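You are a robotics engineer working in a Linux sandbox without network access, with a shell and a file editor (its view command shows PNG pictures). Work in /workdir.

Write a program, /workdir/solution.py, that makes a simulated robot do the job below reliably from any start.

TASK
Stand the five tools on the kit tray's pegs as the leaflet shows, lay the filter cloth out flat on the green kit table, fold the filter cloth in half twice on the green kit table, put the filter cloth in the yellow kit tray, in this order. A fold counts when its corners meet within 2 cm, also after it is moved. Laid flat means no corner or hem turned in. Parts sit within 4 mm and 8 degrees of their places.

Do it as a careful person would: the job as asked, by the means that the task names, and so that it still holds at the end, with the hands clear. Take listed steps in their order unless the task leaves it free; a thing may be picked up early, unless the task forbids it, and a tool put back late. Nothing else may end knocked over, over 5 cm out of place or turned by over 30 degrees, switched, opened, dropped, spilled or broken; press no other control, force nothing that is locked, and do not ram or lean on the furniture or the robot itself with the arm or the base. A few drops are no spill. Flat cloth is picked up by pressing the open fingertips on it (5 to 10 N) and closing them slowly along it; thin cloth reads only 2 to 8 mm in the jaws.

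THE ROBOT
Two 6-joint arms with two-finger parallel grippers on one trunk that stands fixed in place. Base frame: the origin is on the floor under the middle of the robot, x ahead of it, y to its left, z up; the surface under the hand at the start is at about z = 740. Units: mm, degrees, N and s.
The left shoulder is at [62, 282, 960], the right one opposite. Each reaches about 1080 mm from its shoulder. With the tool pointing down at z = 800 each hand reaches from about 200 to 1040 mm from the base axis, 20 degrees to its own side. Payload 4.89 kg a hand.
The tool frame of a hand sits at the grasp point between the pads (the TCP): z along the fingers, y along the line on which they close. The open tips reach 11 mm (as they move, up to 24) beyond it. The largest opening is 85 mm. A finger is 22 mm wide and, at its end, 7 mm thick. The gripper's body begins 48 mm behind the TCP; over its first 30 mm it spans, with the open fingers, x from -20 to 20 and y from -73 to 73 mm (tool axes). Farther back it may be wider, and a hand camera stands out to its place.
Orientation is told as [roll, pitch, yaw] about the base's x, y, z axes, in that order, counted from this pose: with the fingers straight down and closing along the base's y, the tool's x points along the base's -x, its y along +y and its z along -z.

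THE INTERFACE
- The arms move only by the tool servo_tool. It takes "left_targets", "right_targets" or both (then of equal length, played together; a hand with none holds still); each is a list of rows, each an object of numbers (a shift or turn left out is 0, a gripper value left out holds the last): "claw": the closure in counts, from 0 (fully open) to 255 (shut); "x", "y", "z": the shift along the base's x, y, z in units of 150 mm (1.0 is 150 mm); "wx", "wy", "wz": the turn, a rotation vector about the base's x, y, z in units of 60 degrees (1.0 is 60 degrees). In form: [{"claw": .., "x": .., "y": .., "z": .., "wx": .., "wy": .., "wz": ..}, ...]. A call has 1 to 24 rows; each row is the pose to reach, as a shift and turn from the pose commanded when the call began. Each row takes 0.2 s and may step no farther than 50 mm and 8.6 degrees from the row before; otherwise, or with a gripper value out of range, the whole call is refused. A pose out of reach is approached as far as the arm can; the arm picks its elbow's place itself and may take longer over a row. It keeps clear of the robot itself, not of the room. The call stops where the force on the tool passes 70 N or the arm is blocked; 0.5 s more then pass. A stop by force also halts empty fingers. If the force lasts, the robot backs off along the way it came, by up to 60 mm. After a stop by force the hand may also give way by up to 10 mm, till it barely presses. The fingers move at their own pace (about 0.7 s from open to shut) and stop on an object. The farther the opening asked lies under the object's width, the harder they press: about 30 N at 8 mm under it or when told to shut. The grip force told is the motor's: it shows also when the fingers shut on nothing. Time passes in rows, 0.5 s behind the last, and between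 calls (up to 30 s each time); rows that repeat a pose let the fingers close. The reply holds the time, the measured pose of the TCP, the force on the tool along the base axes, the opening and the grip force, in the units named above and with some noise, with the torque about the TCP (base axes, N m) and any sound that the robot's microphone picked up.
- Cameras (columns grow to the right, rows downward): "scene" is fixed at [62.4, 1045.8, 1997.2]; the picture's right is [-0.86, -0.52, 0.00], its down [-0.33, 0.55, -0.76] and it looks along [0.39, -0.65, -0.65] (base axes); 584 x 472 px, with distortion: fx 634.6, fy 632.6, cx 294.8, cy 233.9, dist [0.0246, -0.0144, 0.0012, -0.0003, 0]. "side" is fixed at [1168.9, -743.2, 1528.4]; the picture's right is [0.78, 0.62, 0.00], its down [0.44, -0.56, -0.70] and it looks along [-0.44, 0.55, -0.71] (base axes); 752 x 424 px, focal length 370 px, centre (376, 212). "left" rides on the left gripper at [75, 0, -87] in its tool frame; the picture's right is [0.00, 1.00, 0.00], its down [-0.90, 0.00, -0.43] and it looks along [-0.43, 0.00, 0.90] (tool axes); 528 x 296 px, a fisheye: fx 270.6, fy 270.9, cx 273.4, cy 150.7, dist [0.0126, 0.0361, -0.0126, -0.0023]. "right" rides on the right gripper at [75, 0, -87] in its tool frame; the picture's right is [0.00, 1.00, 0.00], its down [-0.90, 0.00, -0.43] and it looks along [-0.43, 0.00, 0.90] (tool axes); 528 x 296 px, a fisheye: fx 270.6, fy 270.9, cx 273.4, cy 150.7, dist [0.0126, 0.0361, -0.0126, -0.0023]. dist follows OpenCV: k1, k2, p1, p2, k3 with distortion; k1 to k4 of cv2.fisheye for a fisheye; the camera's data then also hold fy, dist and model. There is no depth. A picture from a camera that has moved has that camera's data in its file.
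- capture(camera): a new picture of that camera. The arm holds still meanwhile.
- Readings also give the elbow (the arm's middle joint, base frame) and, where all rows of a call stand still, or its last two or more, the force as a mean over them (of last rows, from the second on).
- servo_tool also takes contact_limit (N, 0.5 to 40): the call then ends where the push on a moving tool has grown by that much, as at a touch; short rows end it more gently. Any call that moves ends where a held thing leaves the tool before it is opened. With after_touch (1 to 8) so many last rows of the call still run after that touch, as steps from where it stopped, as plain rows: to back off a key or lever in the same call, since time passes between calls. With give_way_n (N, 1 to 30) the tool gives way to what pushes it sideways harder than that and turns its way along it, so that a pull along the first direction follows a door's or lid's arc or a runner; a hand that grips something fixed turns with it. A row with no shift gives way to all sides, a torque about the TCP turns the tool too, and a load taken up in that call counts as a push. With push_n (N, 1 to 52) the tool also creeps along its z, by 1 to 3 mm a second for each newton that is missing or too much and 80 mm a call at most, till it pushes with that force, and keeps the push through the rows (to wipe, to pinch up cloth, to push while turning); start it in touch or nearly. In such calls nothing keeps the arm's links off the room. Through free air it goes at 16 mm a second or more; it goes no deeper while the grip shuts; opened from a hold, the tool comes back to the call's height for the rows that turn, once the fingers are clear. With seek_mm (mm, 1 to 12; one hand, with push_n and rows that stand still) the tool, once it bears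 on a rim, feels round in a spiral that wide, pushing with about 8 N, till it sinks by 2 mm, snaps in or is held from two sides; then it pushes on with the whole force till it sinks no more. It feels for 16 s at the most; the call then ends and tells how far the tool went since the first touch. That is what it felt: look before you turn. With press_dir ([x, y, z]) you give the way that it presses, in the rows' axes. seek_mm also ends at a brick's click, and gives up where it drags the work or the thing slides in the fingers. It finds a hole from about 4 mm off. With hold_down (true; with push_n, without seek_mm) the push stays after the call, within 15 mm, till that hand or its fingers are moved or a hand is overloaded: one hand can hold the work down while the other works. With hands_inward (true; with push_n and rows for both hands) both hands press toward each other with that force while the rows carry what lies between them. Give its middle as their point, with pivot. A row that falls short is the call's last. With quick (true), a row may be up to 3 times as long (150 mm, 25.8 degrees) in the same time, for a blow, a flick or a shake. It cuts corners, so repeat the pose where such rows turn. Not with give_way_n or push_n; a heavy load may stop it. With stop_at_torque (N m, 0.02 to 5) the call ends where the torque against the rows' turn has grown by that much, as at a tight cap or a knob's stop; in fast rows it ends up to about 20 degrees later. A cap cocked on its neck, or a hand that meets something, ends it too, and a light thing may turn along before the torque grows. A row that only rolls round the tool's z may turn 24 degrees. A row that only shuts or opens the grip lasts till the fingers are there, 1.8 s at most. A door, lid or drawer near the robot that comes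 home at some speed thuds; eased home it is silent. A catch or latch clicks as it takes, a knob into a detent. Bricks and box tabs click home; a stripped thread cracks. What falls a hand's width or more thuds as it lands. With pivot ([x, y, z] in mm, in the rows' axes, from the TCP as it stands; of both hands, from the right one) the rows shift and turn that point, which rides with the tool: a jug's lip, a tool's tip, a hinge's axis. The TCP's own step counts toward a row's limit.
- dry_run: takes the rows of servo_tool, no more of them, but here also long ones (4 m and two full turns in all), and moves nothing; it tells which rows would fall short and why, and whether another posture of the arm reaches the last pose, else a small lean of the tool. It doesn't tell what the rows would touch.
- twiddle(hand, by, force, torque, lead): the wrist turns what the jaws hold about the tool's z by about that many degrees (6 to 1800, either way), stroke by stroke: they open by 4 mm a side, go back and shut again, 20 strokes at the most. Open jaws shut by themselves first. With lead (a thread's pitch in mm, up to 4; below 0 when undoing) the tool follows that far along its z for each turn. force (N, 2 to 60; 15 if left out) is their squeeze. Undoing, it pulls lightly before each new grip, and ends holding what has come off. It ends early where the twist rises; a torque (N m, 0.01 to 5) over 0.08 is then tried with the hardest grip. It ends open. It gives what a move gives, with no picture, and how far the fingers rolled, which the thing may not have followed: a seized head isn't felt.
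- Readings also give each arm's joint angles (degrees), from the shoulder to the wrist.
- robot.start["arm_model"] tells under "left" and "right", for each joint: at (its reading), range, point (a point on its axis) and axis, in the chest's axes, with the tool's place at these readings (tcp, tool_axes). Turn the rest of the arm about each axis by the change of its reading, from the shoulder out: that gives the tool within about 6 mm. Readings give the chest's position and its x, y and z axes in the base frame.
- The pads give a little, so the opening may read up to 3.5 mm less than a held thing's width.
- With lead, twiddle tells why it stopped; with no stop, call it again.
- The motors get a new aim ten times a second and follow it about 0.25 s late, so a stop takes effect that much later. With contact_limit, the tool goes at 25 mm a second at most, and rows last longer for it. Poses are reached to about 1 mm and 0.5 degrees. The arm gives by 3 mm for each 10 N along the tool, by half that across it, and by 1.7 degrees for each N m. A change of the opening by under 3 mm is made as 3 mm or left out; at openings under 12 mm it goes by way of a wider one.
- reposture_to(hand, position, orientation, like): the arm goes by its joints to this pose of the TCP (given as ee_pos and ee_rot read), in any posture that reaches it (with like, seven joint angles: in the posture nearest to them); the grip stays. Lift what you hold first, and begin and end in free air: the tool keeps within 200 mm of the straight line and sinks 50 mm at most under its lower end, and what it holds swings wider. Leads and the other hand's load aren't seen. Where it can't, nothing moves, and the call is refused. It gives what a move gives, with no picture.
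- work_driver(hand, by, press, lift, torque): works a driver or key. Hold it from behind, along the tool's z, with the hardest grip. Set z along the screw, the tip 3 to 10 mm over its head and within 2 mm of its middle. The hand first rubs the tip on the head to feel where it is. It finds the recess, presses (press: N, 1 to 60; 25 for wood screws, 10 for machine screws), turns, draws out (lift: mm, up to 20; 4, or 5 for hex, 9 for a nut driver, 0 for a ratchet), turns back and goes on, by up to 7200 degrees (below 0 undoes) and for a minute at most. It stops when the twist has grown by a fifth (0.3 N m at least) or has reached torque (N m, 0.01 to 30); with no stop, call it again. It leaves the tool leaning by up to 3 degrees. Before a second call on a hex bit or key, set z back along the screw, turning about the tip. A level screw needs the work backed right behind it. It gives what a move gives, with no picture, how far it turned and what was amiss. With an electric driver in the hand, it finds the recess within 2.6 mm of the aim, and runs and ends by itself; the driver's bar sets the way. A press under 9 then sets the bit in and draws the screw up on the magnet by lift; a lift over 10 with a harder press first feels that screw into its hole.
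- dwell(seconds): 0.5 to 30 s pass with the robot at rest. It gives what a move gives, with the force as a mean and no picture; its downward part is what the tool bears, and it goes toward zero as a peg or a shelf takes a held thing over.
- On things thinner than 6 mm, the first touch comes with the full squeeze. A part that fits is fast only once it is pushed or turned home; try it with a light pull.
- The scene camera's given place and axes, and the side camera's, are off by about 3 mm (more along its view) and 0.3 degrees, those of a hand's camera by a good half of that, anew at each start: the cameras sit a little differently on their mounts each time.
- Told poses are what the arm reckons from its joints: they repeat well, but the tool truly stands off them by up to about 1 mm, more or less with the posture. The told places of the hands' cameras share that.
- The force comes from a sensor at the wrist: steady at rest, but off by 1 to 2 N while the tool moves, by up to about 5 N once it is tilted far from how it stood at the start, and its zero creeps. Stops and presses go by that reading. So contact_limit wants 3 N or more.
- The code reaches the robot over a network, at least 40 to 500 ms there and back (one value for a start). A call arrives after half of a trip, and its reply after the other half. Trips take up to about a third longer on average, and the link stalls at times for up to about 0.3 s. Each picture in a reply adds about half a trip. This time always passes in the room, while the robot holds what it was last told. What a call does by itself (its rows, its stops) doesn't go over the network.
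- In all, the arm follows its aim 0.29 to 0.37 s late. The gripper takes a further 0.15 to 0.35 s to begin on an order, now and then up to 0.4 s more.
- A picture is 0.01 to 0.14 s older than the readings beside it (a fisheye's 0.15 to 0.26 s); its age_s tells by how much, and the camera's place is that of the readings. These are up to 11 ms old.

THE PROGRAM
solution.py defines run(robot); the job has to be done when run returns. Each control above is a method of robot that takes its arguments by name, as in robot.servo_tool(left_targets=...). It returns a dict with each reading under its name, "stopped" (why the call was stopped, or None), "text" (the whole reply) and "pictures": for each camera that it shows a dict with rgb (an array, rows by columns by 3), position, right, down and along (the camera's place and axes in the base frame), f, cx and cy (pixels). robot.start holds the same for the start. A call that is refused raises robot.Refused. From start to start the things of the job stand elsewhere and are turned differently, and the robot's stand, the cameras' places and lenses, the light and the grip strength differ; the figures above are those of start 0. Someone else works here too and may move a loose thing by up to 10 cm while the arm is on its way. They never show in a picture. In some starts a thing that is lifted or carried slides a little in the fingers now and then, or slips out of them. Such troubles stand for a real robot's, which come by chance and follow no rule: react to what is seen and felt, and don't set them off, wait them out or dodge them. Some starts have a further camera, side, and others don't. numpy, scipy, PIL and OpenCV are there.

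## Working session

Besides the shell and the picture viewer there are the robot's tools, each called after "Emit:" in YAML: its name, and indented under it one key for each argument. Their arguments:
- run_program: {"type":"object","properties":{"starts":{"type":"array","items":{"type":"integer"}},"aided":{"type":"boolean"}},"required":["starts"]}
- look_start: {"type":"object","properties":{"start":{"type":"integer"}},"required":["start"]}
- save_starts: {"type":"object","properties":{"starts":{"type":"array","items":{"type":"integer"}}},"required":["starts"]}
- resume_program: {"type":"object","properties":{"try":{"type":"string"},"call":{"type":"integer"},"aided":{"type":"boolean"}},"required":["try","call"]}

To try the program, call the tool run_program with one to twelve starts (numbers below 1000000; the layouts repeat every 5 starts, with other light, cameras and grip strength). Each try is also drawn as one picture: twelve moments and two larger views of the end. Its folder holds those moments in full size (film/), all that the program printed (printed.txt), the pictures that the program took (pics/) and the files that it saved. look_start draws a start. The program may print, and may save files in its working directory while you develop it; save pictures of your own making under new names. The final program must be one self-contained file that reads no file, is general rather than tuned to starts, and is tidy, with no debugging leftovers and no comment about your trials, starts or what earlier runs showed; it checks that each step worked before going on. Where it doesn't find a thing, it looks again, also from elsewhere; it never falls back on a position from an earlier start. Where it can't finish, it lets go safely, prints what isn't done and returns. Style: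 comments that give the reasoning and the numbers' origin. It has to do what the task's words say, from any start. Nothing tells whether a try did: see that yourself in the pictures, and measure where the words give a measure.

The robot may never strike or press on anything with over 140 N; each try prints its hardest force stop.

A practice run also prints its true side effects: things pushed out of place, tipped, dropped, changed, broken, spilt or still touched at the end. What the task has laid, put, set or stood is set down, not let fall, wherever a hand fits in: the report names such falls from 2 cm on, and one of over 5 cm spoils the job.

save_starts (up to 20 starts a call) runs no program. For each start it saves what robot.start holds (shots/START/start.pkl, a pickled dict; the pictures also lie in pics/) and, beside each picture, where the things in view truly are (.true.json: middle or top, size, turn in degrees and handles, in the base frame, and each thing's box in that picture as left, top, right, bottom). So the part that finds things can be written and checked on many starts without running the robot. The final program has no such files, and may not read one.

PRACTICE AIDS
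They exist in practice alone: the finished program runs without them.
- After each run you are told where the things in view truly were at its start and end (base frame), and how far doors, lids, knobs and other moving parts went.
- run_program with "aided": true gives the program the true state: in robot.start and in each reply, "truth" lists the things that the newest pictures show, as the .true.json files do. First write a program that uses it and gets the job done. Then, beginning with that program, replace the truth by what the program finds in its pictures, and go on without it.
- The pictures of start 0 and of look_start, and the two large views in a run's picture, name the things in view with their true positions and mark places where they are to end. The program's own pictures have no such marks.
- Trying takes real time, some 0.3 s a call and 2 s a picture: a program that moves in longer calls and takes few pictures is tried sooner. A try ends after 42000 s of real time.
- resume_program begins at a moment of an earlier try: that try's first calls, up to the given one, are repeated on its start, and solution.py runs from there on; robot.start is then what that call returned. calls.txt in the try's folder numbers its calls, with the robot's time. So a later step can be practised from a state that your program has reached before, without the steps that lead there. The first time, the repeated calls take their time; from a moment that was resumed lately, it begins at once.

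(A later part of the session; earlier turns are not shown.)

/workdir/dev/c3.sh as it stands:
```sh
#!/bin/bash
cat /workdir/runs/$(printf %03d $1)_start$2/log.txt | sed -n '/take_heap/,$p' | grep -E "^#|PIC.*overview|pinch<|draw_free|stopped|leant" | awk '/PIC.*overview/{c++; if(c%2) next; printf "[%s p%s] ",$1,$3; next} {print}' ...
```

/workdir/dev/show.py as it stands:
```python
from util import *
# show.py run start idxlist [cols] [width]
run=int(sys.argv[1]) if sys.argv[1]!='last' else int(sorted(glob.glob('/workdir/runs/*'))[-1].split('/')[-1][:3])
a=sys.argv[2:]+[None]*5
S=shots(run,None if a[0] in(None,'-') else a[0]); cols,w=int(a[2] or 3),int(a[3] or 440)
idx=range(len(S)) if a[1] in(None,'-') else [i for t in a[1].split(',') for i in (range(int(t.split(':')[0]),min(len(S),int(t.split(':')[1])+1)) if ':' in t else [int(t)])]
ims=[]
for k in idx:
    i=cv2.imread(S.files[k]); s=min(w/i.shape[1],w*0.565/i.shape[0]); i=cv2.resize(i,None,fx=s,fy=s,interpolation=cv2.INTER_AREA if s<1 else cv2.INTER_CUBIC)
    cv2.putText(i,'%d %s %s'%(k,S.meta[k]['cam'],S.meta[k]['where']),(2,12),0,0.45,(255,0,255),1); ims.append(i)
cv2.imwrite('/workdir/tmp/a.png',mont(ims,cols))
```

```bash
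cd /workdir; grep -E "FAIL|off|Counter" tmp/m7.txt; sed -n '1,/take_heap/p' runs/074_start24/log.txt | grep -v -E "look_over|PIC" | sed 's/; the comm.*//' | cut -c1-175 | head -150
```

```text
6 crevice tool [702. 199.  51.] off 9 right 49 lay 4
20 stepped adaptor [817. 265. 179.] FAIL misseen None [[661.0, 286.0]]
35 blower cone [ 802.  199. -103.] FAIL the fallen blower cone is out of reach [802.9 199.8 256.7  97.2  90.    0.1] [[754.0, 121.0], [704.0, 310.0], [747.0, 221.0]]
84 blower cone [783. 148. 176.] FAIL the fallen blower cone is out of reach [782.3 148.2 175.5 100.9  90.    0.9] [[659.0, 287.0], [696.0, 131.0], [756.0, 197.0]]
110 crevice tool [642. 259.  24.] FAIL misseen None [[660.0, 127.0], [741.0, 177.0], [730.0, 61.0]]
Counter({'ok': 115, 'misseen': 2, 'reach': 2, 'off': 1})
# [array([ 915.5, -325.8,   84. ]), array([ 916.5, -369.8,   90. ]), array([ 916., -423.,   90.]), array([ 815.1, -242.5,    0. ]), array([745.7,  75.5, -22.5])]
7 t186/13 pick<put_on_peg L [580.4,460.7,250.2] [0,0,0] F[1,0,0] g85.2/0 R [814.7,-242.3,113.7] [0,0,88] F[0,0,0] g85.2/0
9 t188/15 pick<put_on_peg R [816.1,-242.3,109.5] [0,0,88] F[0,0,0] g56.4/0
10 t190/17 pick<put_on_peg R [816.2,-242.3,60.1] [0,0,88] F[-1,0,0] g56.4/0
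11 t193/19 jaws<pick R [816.2,-242.4,59.6] [0,0,88] F[0,0,0] g32.9/2 stopped in row 1 (right hand): the held thing left the tool
12 t194/21 carry<put_on_peg R [816.4,-264.9,108.0] [0,0,89] F[0,1,0] g30.8/0 stopped in row 6 (right hand): the held thing left the tool
# stepped adaptor: stopped in row 6 (right hand): the held thing left the tool
13 t196/22 jaws<withdraw R [816.4,-265.0,108.1] [0,0,89] F[-1,0,0] g43.2/0
14 t197/23 withdraw<recover R [816.1,-265.2,169.8] [0,0,89] F[0,0,0] g43.2/0
21 t209/36 look_closely<stand L [580.2,460.1,250.0] [0,0,0] F[1,-1,0] g85.2/0 R [829.3,-477.4,180.0] [0,0,0] F[0,0,0] g85.2/0
23 t211/39 look_closely<stand R [919.1,-399.3,180.2] [0,0,0] F[0,0,0] g85.2/0
25 t214/42 look_closely<stand R [830.0,-318.2,179.2] [0,0,0] F[0,0,0] g85.2/0
27 t218/46 raise_fallen<stand R [844.5,-407.7,102.6] [15,-11,-90] F[1,1,-1] g54.4/0
28 t219/47 raise_fallen<stand R [844.1,-407.6,74.1] [15,-11,-90] F[2,0,-1] g54.4/0
29 t221/49 raise_fallen<stand R [844.3,-407.6,43.6] [15,-11,-90] F[1,0,2] g54.4/1
30 t227/70 jaws<raise_fallen R [845.7,-407.2,48.7] [16,-11,-90] F[4,1,10] g30.4/32
31 t231/80 raise_fallen<stand R [716.7,-117.5,56.1] [15,-11,-90] F[1,1,-1] g26.4/31
32 t232/82 raise_fallen<stand R [717.5,-117.7,45.1] [15,-11,-90] F[1,1,0] g25.9/32 stopped in row 5 (right hand): TOUCH
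33 t234/84 jaws<withdraw R [716.4,-117.9,45.2] [15,-11,-90] F[1,1,0] g60.0/0
34 t236/85 withdraw<raise_fallen R [703.1,-107.8,170.5] [15,-11,-90] F[1,0,-1] g60.0/0
38 t244/95 look_closely<stand L [580.3,459.3,250.5] [0,0,0] F[0,0,0] g85.2/0 R [702.8,-187.7,179.4] [0,0,0] F[0,0,0] g85.2/0
40 t246/97 look_closely<stand R [793.7,-106.9,180.8] [0,0,0] F[-1,0,-1] g85.2/0
42 t247/99 look_closely<stand R [703.0,-26.9,179.9] [0,0,0] F[0,0,0] g85.2/0
44 t252/104 raise_fallen<stand R [724.1,-106.7,90.4] [0,-48,-89] F[6,0,2] g54.0/0
45 t253/105 raise_fallen<stand R [723.9,-106.7,62.2] [0,-48,-89] F[6,0,2] g54.0/0
46 t256/107 raise_fallen<stand R [723.5,-105.7,30.9] [0,-48,-89] F[6,-1,2] g54.0/0
47 t258/110 jaws<raise_fallen R [723.4,-105.5,31.1] [0,-48,-89] F[6,0,4] g25.6/32
48 t262/118 raise_fallen<stand R [719.9,-129.8,50.0] [0,45,-89] F[-6,0,-2] g25.6/32
49 t264/121 raise_fallen<stand R [720.0,-129.4,32.4] [0,45,-89] F[-6,1,-2] g25.6/31 stopped in row 6 (right hand): TOUCH
50 t265/124 jaws<withdraw R [719.9,-129.4,32.4] [0,45,-89] F[-6,1,-2] g60.0/0
51 t267/126 withdraw<raise_fallen R [720.7,-165.5,169.9] [0,45,-89] F[-6,1,-2] g60.0/0
55 t277/138 pick<put_on_peg L [580.1,458.6,250.7] [-1,0,0] F[0,0,0] g85.2/0 R [719.1,-119.8,114.1] [0,0,84] F[0,0,0] g84.8/0
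57 t279/141 pick<put_on_peg R [719.0,-118.2,110.2] [0,0,84] F[0,0,0] g55.9/0
58 t282/143 pick<put_on_peg R [719.4,-118.1,60.1] [0,0,84] F[0,0,0] g55.9/0
59 t284/146 jaws<pick R [719.1,-118.3,59.4] [0,0,84] F[0,0,0] g33.1/1 stopped in row 1 (right hand): the held thing left the tool
# stepped adaptor: the fingers missed the stepped adaptor
60 t286/147 jaws<withdraw R [719.1,-118.4,59.4] [0,0,84] F[0,0,0] g44.9/0
61 t287/149 withdraw<recover R [719.0,-118.3,169.9] [0,0,84] F[0,0,-1] g44.9/0
68 t299/164 look_closely<stand L [580.3,459.7,250.1] [0,0,0] F[0,0,0] g85.2/0 R [698.6,-198.4,179.9] [0,0,0] F[0,0,0] g84.8/0
70 t301/166 look_closely<stand R [788.5,-118.0,179.7] [0,0,0] F[0,0,0] g85.2/0
72 t302/168 look_closely<stand R [698.9,-38.6,179.7] [0,0,0] F[0,0,0] g84.8/0
74 t306/172 pick<put_on_peg R [719.4,-117.1,114.0] [0,0,84] F[0,0,0] g84.8/0
76 t308/174 pick<put_on_peg R [720.3,-117.9,110.0] [0,0,84] F[0,0,0] g55.9/0
77 t310/177 pick<put_on_peg R [720.3,-117.9,59.5] [0,0,84] F[0,0,0] g55.9/0
78 t312/179 jaws<pick R [720.3,-117.9,59.9] [0,0,84] F[0,0,1] g28.3/22
79 t313/181 carry<put_on_peg R [724.5,-121.7,66.1] [0,0,85] F[0,1,0] g31.9/6 stopped in row 2 (right hand): the held thing left the tool
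# stepped adaptor: stopped in row 2 (right hand): the held thing left the tool
80 t314/182 carry<set_down R [732.4,-116.6,82.1] [0,0,85] F[0,0,0] g31.6/0 stopped in row 3 (right hand): the held thing left the tool
# stepped adaptor: stopped in row 3 (right hand): the held thing left the tool
81 t315/184 jaws<withdraw R [732.5,-116.4,82.0] [0,0,85] F[0,0,0] g43.6/0
82 t317/185 withdraw<recover R [732.1,-116.5,169.8] [0,0,85] F[0,0,0] g43.6/0
89 t328/197 look_closely<stand L [580.2,459.4,249.6] [0,0,0] F[0,-1,0] g85.2/0 R [703.3,-201.2,180.3] [0,0,0] F[0,0,0] g85.2/0
91 t329/199 look_closely<stand R [793.5,-121.2,180.0] [0,0,0] F[0,0,-1] g85.2/0
93 t331/202 look_closely<stand R [703.8,-41.4,180.2] [0,0,0] F[0,0,0] g85.2/0
95 t335/207 pick<put_on_peg R [724.3,-120.7,113.7] [0,0,84] F[0,1,0] g85.2/0
97 t337/209 pick<put_on_peg R [723.4,-120.4,110.0] [0,0,84] F[0,0,0] g56.4/0
98 t339/211 pick<put_on_peg R [723.6,-120.6,60.0] [0,0,84] F[0,0,0] g56.4/0
99 t341/214 jaws<pick R [723.6,-120.6,58.8] [0,0,84] F[0,0,0] g32.9/3 stopped in row 1 (right hand): the held thing left the tool
100 t343/217 carry<put_on_peg R [745.9,-142.4,66.4] [0,0,85] F[0,0,0] g32.9/5 stopped in row 5 (right hand): the held thing left the tool
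# stepped adaptor: stopped in row 5 (right hand): the held thing left the tool
101 t345/220 carry<set_down R [769.1,-114.0,82.3] [0,0,85] F[0,-1,-1] g30.8/0 stopped in row 7 (right hand): the held thing left the tool
# stepped adaptor: stopped in row 7 (right hand): the held thing left the tool
102 t347/222 jaws<withdraw R [769.1,-113.7,83.4] [0,0,85] F[0,0,-1] g42.8/0
103 t349/224 withdraw<recover R [769.6,-113.6,171.3] [0,0,85] F[0,0,-1] g42.8/0
110 t360/237 look_closely<stand L [579.9,459.6,249.6] [0,0,0] F[0,0,0] g85.2/0 R [734.5,-153.0,180.3] [0,0,0] F[0,0,0] g85.2/0
112 t362/239 look_closely<stand R [824.0,-73.1,179.3] [0,0,0] F[0,0,0] g85.2/0
114 t363/241 look_closely<stand R [734.5,6.3,179.8] [0,0,0] F[0,0,0] g85.2/0
116 t369/248 raise_fallen<stand L [756.7,-73.8,90.2] [0,38,86] F[-1,-1,0] g54.4/0 R [601.0,-518.4,249.1] [0,0,0] F[0,0,-1] g54.4/0
117 t371/249 raise_fallen<stand L [755.9,-74.9,62.3] [0,38,86] F[-1,0,0] g54.4/0
118 t373/251 raise_fallen<stand L [755.6,-75.8,29.7] [0,38,86] F[-1,-1,1] g54.4/0
119 t374/253 jaws<raise_fallen L [755.7,-75.6,30.0] [0,38,86] F[-1,-1,2] g25.6/32
120 t379/261 raise_fallen<stand L [708.6,-121.6,46.3] [0,-55,5] F[1,-1,0] g25.6/32
121 t380/264 raise_fallen<stand L [708.5,-121.2,32.1] [0,-55,5] F[2,0,2] g25.6/32 stopped in row 5 (left hand): TOUCH
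122 t382/266 jaws<withdraw L [708.5,-121.2,32.1] [0,-55,5] F[1,0,1] g60.0/0
123 t384/268 withdraw<raise_fallen L [667.9,-125.3,170.5] [0,-55,5] F[1,-2,0] g60.0/0
127 t393/278 pick<put_on_peg L [579.5,461.2,250.1] [0,0,0] F[0,0,0] g84.8/0 R [716.6,-120.1,114.0] [0,0,85] F[0,0,0] g85.2/0
129 t394/280 pick<put_on_peg R [716.6,-118.7,109.9] [0,0,85] F[0,-1,0] g56.4/0
130 t397/282 pick<put_on_peg R [716.7,-118.5,60.2] [0,0,85] F[0,0,0] g56.4/0
131 t399/286 jaws<pick R [716.7,-118.6,59.8] [0,0,85] F[0,0,0] g32.9/2 stopped in row 1 (right hand): the held thing left the tool
132 t402/290 carry<put_on_peg R [753.8,-156.8,67.1] [0,0,86] F[0,0,0] g31.9/8 stopped in row 6 (right hand): the held thing left the tool
# stepped adaptor: stopped in row 6 (right hand): the held thing left the tool
133 t403/291 carry<set_down R [769.0,-144.2,82.3] [0,0,86] F[0,0,0] g35.2/0 stopped in row 4 (right hand): the held thing left the tool
# stepped adaptor: stopped in row 4 (right hand): the held thing left the tool
134 t404/293 jaws<withdraw R [768.8,-144.0,82.1] [0,0,86] F[0,0,0] g47.2/0
135 t406/294 withdraw<recover R [769.5,-143.8,169.6] [0,0,86] F[0,0,-1] g47.2/0
142 t417/307 look_closely<stand L [580.3,460.2,249.9] [0,0,0] F[0,-1,-1] g84.8/0 R [732.6,-224.2,179.9] [0,0,0] F[0,0,0] g85.2/0
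144 t418/310 look_closely<stand R [822.3,-144.0,179.3] [0,0,0] F[0,-1,0] g85.2/0
146 t420/312 look_closely<stand R [732.8,-64.0,180.1] [0,0,0] F[0,0,-1] g85.2/0
148 t424/317 pick<put_on_peg R [753.9,-142.4,113.7] [0,0,97] F[0,0,0] g85.2/0
150 t425/319 pick<put_on_peg R [753.7,-142.8,109.9] [0,0,97] F[0,0,0] g55.9/0
151 t428/322 pick<put_on_peg R [753.6,-143.0,59.9] [0,0,97] F[0,0,0] g55.9/0
152 t430/324 jaws<pick R [753.4,-143.0,60.4] [0,0,97] F[0,-1,1] g28.3/21
153 t431/325 carry<put_on_peg R [761.6,-151.3,65.5] [0,0,96] F[0,0,-1] g31.9/8 stopped in row 3 (right hand): the held thing left the tool
# stepped adaptor: stopped in row 3 (right hand): the held thing left the tool
154 t432/328 carry<set_down R [774.0,-139.2,82.5] [0,0,96] F[-2,0,3] g31.9/3 stopped in row 4 (right hand): the held thing left the tool
# stepped adaptor: stopped in row 4 (right hand): the held thing left the tool
155 t434/331 carry<set_down R [779.9,-79.7,81.3] [0,0,96] F[0,0,0] g31.2/0
# stepped adaptor: the stepped adaptor has left the right hand
156 t435/332 jaws<withdraw R [779.9,-79.7,81.2] [0,0,96] F[0,0,0] g43.2/0
157 t437/334 withdraw<recover R [780.0,-80.0,169.7] [0,0,96] F[0,0,-1] g43.2/0
164 t447/347 look_closely<stand L [580.3,459.4,250.0] [-1,0,0] F[0,0,0] g84.8/0 R [762.3,-177.5,180.0] [0,0,0] F[-1,0,0] g85.2/0
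166 t449/349 look_closely<stand R [852.2,-97.4,179.8] [0,0,0] F[0,0,0] g85.2/0
168 t450/352 look_closely<stand R [762.4,-18.0,179.9] [0,0,0] F[0,0,0] g85.2/0
170 t455/357 raise_fallen<stand R [782.0,-98.8,87.8] [0,46,92] F[6,0,2] g54.4/0
171 t456/358 raise_fallen<stand R [782.1,-98.9,59.7] [0,46,92] F[6,0,2] g54.4/0
172 t458/360 raise_fallen<stand R [781.9,-98.9,27.9] [0,46,92] F[6,-1,2] g54.4/0
173 t460/363 jaws<raise_fallen R [781.8,-98.6,28.3] [0,46,92] F[6,0,4] g26.4/32
174 t464/371 raise_fallen<stand R [720.1,-129.7,49.0] [0,-45,92] F[-6,1,-2] g26.4/32
175 t466/374 raise_fallen<stand R [720.6,-129.7,32.9] [0,-45,92] F[-6,1,0] g26.4/32 stopped in row 6 (right hand): TOUCH
176 t467/377 jaws<withdraw R [720.6,-129.7,32.9] [0,-45,92] F[-6,1,-1] g59.2/0
177 t469/379 withdraw<raise_fallen R [721.7,-165.4,169.8] [0,-45,92] F[-6,1,-2] g59.5/0
181 t479/390 pick<put_on_peg L [579.7,460.0,250.3] [-1,0,0] F[0,-1,0] g84.8/0 R [719.7,-124.7,114.5] [0,0,84] F[0,0,-1] g85.2/0
183 t482/393 pick<put_on_peg R [719.5,-119.5,109.9] [0,0,84] F[0,0,0] g56.4/0
184 t485/395 pick<put_on_peg R [719.9,-119.5,59.3] [0,0,84] F[0,0,0] g56.4/0
185 t486/397 jaws<pick R [718.9,-119.6,60.0] [0,0,84] F[0,0,1] g28.1/20
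186 t487/398 carry<put_on_peg R [724.9,-126.0,66.4] [0,0,85] F[0,0,-1] g33.6/4 stopped in row 2 (right hand): the held thing left the tool
# stepped adaptor: stopped in row 2 (right hand): the held thing left the tool
187 t489/400 carry<set_down R [743.1,-118.2,82.3] [0,0,85] F[-1,0,0] g31.6/2 stopped in row 5 (right hand): the held thing left the tool
# stepped adaptor: stopped in row 5 (right hand): the held thing left the tool
188 t491/402 carry<set_down R [779.9,-79.6,81.9] [0,0,85] F[0,0,0] g31.2/0
# stepped adaptor: the stepped adaptor has left the right hand
189 t492/404 jaws<withdraw R [779.8,-79.6,81.8] [0,0,85] F[0,0,0] g43.2/0
190 t494/405 withdraw<recover R [779.7,-79.7,169.9] [0,0,85] F[0,0,0] g43.2/0
197 t506/419 look_closely<stand L [581.1,460.4,249.5] [0,0,0] F[0,-1,-1] g84.8/0 R [760.4,-155.5,180.0] [0,0,0] F[0,0,0] g85.2/0
199 t507/421 look_closely<stand R [850.1,-75.0,180.0] [0,0,0] F[-1,0,0] g85.2/0
201 t509/423 look_closely<stand R [759.7,4.2,179.8] [0,0,0] F[0,0,0] g85.2/0
203 t514/428 raise_fallen<stand L [780.8,-73.4,88.8] [0,50,63] F[-1,-1,0] g54.0/0 R [600.5,-518.9,250.4] [0,0,0] F[0,0,-1] g54.4/0
204 t516/429 raise_fallen<stand L [781.2,-74.3,60.2] [0,50,63] F[0,0,0] g54.0/0
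205 t518/431 raise_fallen<stand L [781.1,-74.4,28.5] [0,50,63] F[-1,-1,0] g54.0/0
206 t520/433 jaws<raise_fallen L [781.2,-74.2,28.9] [0,50,63] F[-1,-1,1] g27.6/26
207 t525/439 raise_fallen<stand L [716.1,-128.4,48.6] [0,-45,64] F[2,-1,0] g27.6/26
208 t526/441 raise_fallen<stand L [716.0,-127.9,34.6] [0,-45,64] F[2,0,1] g27.6/26 stopped in row 5 (left hand): TOUCH
209 t528/443 jaws<withdraw L [716.0,-127.9,34.7] [0,-45,64] F[2,0,0] g59.5/0
210 t530/444 withdraw<raise_fallen L [700.7,-160.3,170.5] [-10,-42,71] F[2,0,0] g59.5/0
214 t539/454 pick<put_on_peg L [579.7,459.7,249.9] [0,0,0] F[0,-1,0] g85.2/0 R [718.6,-122.7,114.2] [0,0,84] F[0,0,0] g85.2/0
216 t540/456 pick<put_on_peg R [717.8,-120.0,110.2] [0,0,84] F[0,0,0] g56.4/0
217 t543/458 pick<put_on_peg R [717.9,-120.1,60.8] [0,0,84] F[0,0,0] g56.4/0
218 t546/460 jaws<pick R [717.8,-120.2,60.1] [0,0,84] F[0,1,0] g32.9/2 stopped in row 1 (right hand): the held thing left the tool
219 t548/464 carry<put_on_peg R [762.8,-164.6,66.6] [0,0,86] F[-1,1,2] g32.9/6 stopped in row 7 (right hand): the held thing left the tool
# stepped adaptor: stopped in row 7 (right hand): the held thing left the tool
220 t551/468 carry<set_down R [780.2,-80.4,81.7] [0,0,86] F[0,-1,-1] g31.6/6
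221 t552/470 set_down<recover R [779.5,-80.1,67.2] [0,0,86] F[0,0,0] g31.6/6 stopped in row 5 (right hand): TOUCH
222 t554/471 jaws<let_go R [779.5,-80.2,67.2] [0,0,86] F[0,0,0] g43.9/0
223 t555/472 let_go<set_down R [779.9,-80.1,134.0] [0,0,86] F[0,0,0] g43.9/0
224 t559/475 look_closely<stand R [760.8,-159.2,180.2] [0,0,0] F[0,0,-1] g85.2/0
226 t561/477 look_closely<stand R [850.7,-78.7,179.3] [0,0,0] F[0,0,0] g85.2/0
228 t562/479 look_closely<stand R [760.7,-0.9,180.4] [0,0,0] F[0,0,0] g85.2/0
230 t566/483 pick<put_on_peg R [777.0,-70.6,114.0] [0,0,86] F[0,0,0] g85.2/0
232 t568/485 pick<put_on_peg R [776.1,-70.7,110.1] [0,0,86] F[0,0,0] g56.4/0
233 t570/487 pick<put_on_peg R [776.2,-70.7,60.3] [0,0,86] F[0,0,0] g55.9/0
```

View /workdir/runs/074_start24/film.png

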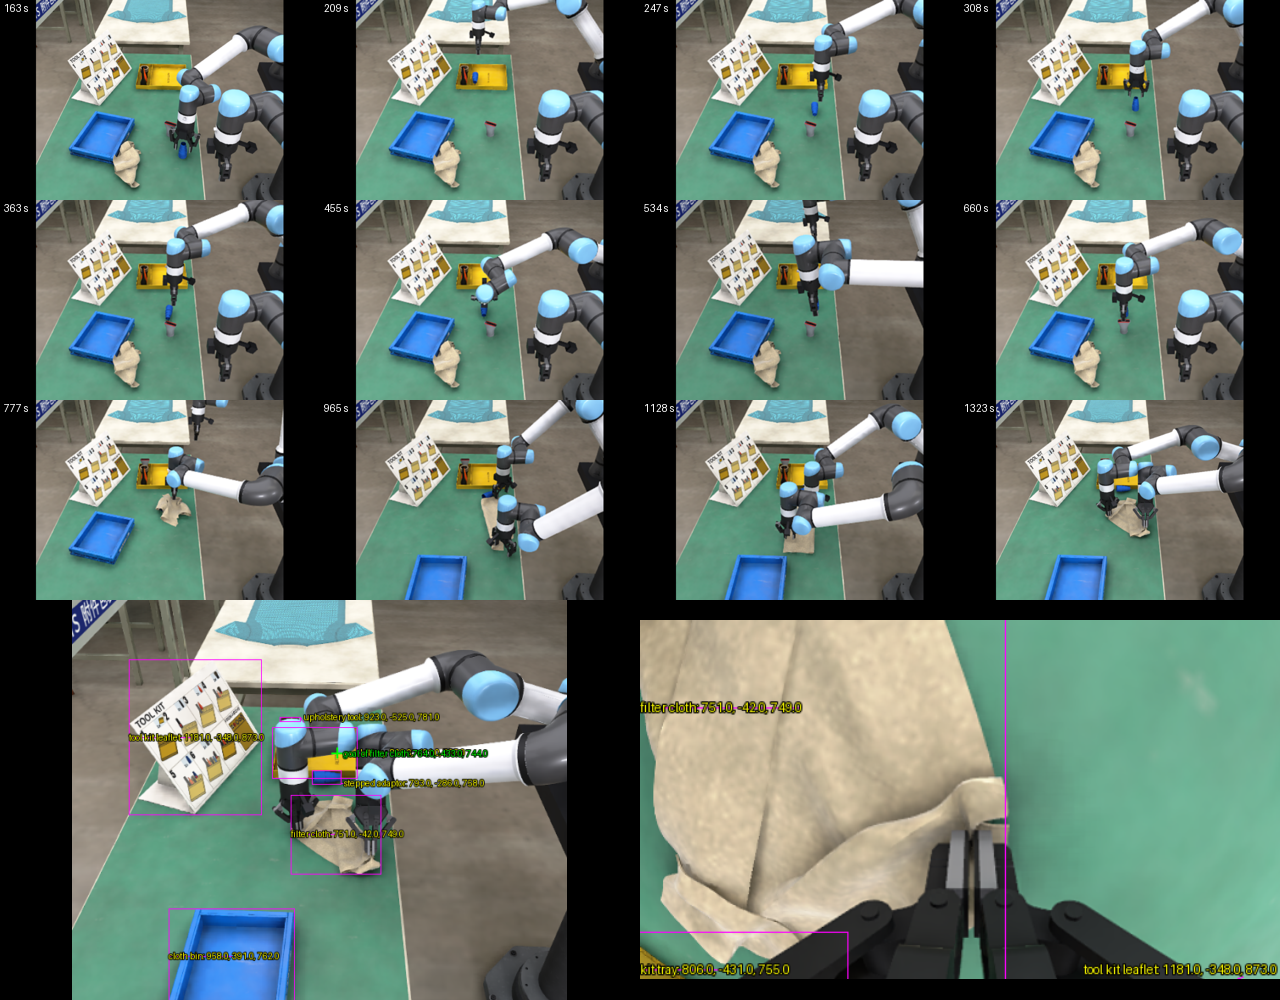

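```bash
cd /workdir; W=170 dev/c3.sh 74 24
```

```text
# heap bare 0.0
327 t764/907 draw_free<lift_out L [916.7,266.0,435.8] [0,-18,-10] g3.6/32
# bin [1064.   121.9   -9.3] [-105.   263.1    9.3]
# bin [958.8 387.9  -0.1] [ 0.2 -2.9  0.1]
[351 p110] # folds 0 excess [-167.1 -134.1] fill 1.044 flaws [549, 716, 1368, 1029] [ 740.6 -114.8  120.3] 0
# plans
# heap bare 0.0
[372 p117] # folds 0 excess [ -83.8 -138.8] fill 1.031 flaws [1338, 1548, 1441, 859] [707.1 -56.   97. ] 1
  plan (2023, [789, 83], [685, -213], 0, 0, None)
379 t872/1264 stretch<lay_open L [700.0,119.3,346.7] [0,-4,-52] g7.9/29 R [714.3,-169.9,350.0] [5,31,-13] g3.1/31 TOUCH
[388 p121] # folds 0 excess [ -65. -110.] fill 1.024 flaws [697, 2089, 899, 1859] [799.9 -37.4  93.5] 5
  plan (1760, [837, 157], [730, -162], 0, 180, None)
[404 p125] # folds 0 excess [ -14.1 -125.4] fill 0.926 flaws [748, 858, 5806, 7025] [748.8 -30.3  89.9] 28
  plan (2185, [684, 186], [661, -213], 0, 180, None)
[420 p129] # folds 0 excess [   8.3 -137.4] fill 0.977 flaws [3761, 2019, 172, 1187] [699.6 -31.2 102.2] 334
  plan (2122, [737, 187], [810, -190], 0, 0, None)
427 t991/1781 stretch<lay_open L [693.4,147.1,348.0] [0,-24,-50] g3.6/5 R [700.2,-187.8,345.5] [0,0,-140] g4.3/5 TOUCH
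[435 p133] # folds 0 excess [   1.7 -119.4] fill 1.041 flaws [871, 1839, 1490, 2500] [796.  -51.1  99. ] 3
  plan (554, [668, 97], [767, -239], -1, 180, 352.0)
[451 p137] # folds 0 excess [ 0.6 -3. ] fill 0.992 flaws [51, 1704, 75, 53] [788.4 -27.8  88. ] 0
# wipe [ 637.2 -198.9] 222 26 0.6778540162434127
[461 p139] # folds 0 excess [ 0.8 -0.4] fill 0.998 flaws [74, 41, 71, 82] [783.4 -34.8  88. ] 0
[469 p141] # slid [ 2.5 -3.2  0. ] 268.0 356.0
# left far [867.  197.1] [867.  195.1] 45 115
# in jaws 18.48224734079045 [839.5 176.1]
# right far [ 867.  -159.1] [ 863.  -150.9] -45 40
# in jaws 22.48224734079045 [ 831.5 -131.9]
[484 p145] # folds 1 excess [ 6.9 -1.8] fill 1.001 flaws [75, 74, 78, 97] [794.6  23.9  88.1] 0
[492 p147] # slid [5.5 1.9 0. ] 326.0 142.0
[500 p149] # slid [ 1.  -0.9 -0.6] 325.75 144.5
# left far [924.7 -11.4] [905.2   0.6] 44 104
# in jaws 39.60402134861047 [857.  -17.9]
# right far [ 924.3 -157.8] [ 913.5 -144. ] -41 78
# in jaws 30.87363108997394 [ 870.9 -124.6]
[515 p153] # folds 2 excess [4.5 0.8] fill 0.999 flaws [216, 30, 64, 64] [825.3 -78.3   3.5] 29
[530 p155] # folds 2 excess [4.2 4.6] fill 1.003 flaws [291, 27, 88, 87] [ 763.4 -428.9   92. ] 0
# filter cloth: the fold has come out askew
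[540 p161] # folds 0 excess [-171.1 -138.9] fill 1.003 flaws [283, 56, 100, 62] [ 763.8 -429.6   91.5] 0
# plans
# heap bare 0.0
[565 p168] # folds 0 excess [ -41.8 -126.7] fill 0.922 flaws [753, 725, 3244, 5226] [745.  -38.  113.3] 0
# draw in [33.  0.] {'right': ([834., -46.])}
[572 p170] # folds 0 excess [ -40.7 -123.6] fill 0.910 flaws [706, 786, 3566, 5555] [777.  -37.3 113.3] 0
  plan (1774, [627, 67], [915, -26], 0, 0, None)
577 t1321/2986 press<pinch L [679.4,52.7,27.9] [0,36,-88] g6.5/10 R [868.9,-52.1,26.6] [0,4,-62] g4.0/3 the right forearm leant on something, up to 10 N
578 t1323/3000 lead<lay_open L [672.8,51.7,59.9] [0,36,-88] g3.1/32 R [864.6,-53.9,31.9] [0,4,-62] g1.9/32 right hand out of reach, approached as far as the arm can: row 
# filter cloth: the right hand fell short
```

```bash
cd /workdir/dev; python3 show.py 74 24 142,143,144,145,150,151,152,153,154,155 2 660
```

```text
(no output)
```

View /workdir/tmp/a.png

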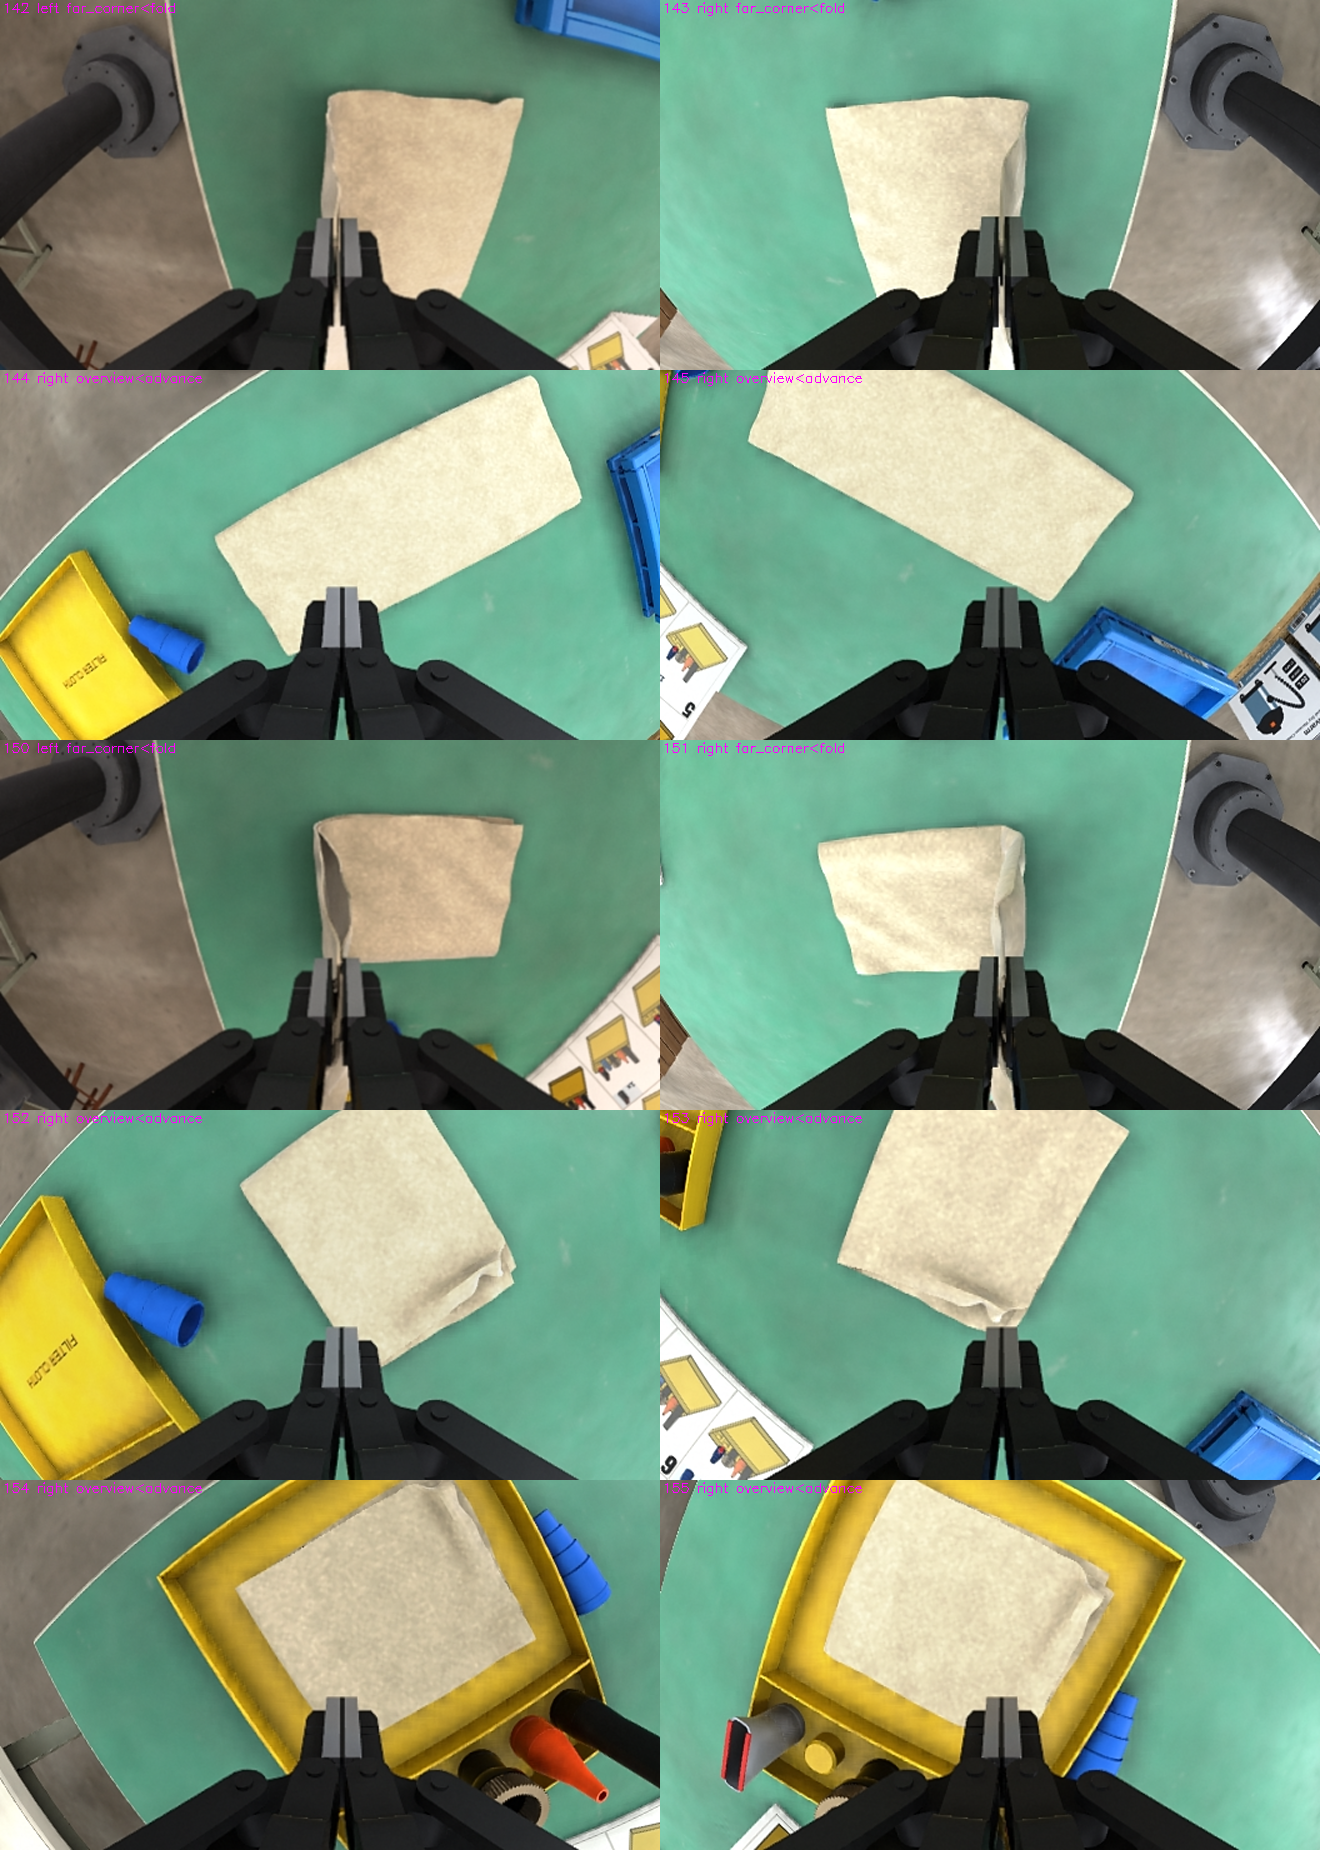

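```bash
cd /workdir; ls; wc -l src/*; cat dev/whole.sh dev/mk.sh dev/ed.py
```

```text
__pycache__
dev
old
pics
runs
shots
solution.py
src
start0
tmp
   289 src/10_base.py
   232 src/20_vision.py
   407 src/30_world.py
   380 src/40_tools.py
   128 src/45_outline.py
   285 src/50_cloth.py
   480 src/55_clothwork.py
    38 src/60_run.py
  2239 total
#!/bin/bash
/workdir/dev/mk.sh <<E
LIMIT=${1:-3600}; REPEAT=${2:-4}
_run=run
def run(robot):
    _run(spy(robot))
E
#!/bin/bash
# usage: dev/mk.sh < main   -> solution.py = src + dbg + main
cd /workdir; cat src/*.py dev/dbg.py dev/exp.py - > solution.py; python3 -m py_compile solution.py; date
def edit(p,*pairs):
    p='/workdir/src/'+p.replace('src/',''); s=open(p).read()
    for a,b in pairs:
        if isinstance(a,tuple): i=s.index(a[0]); j=s.index(a[1],i) if a[1] else len(s); s=s[:i]+b+s[j:]
        else:
            assert s.count(a)==1,(a,s.count(a)); s=s.replace(a,b)
    open(p,'w').write(s)
```

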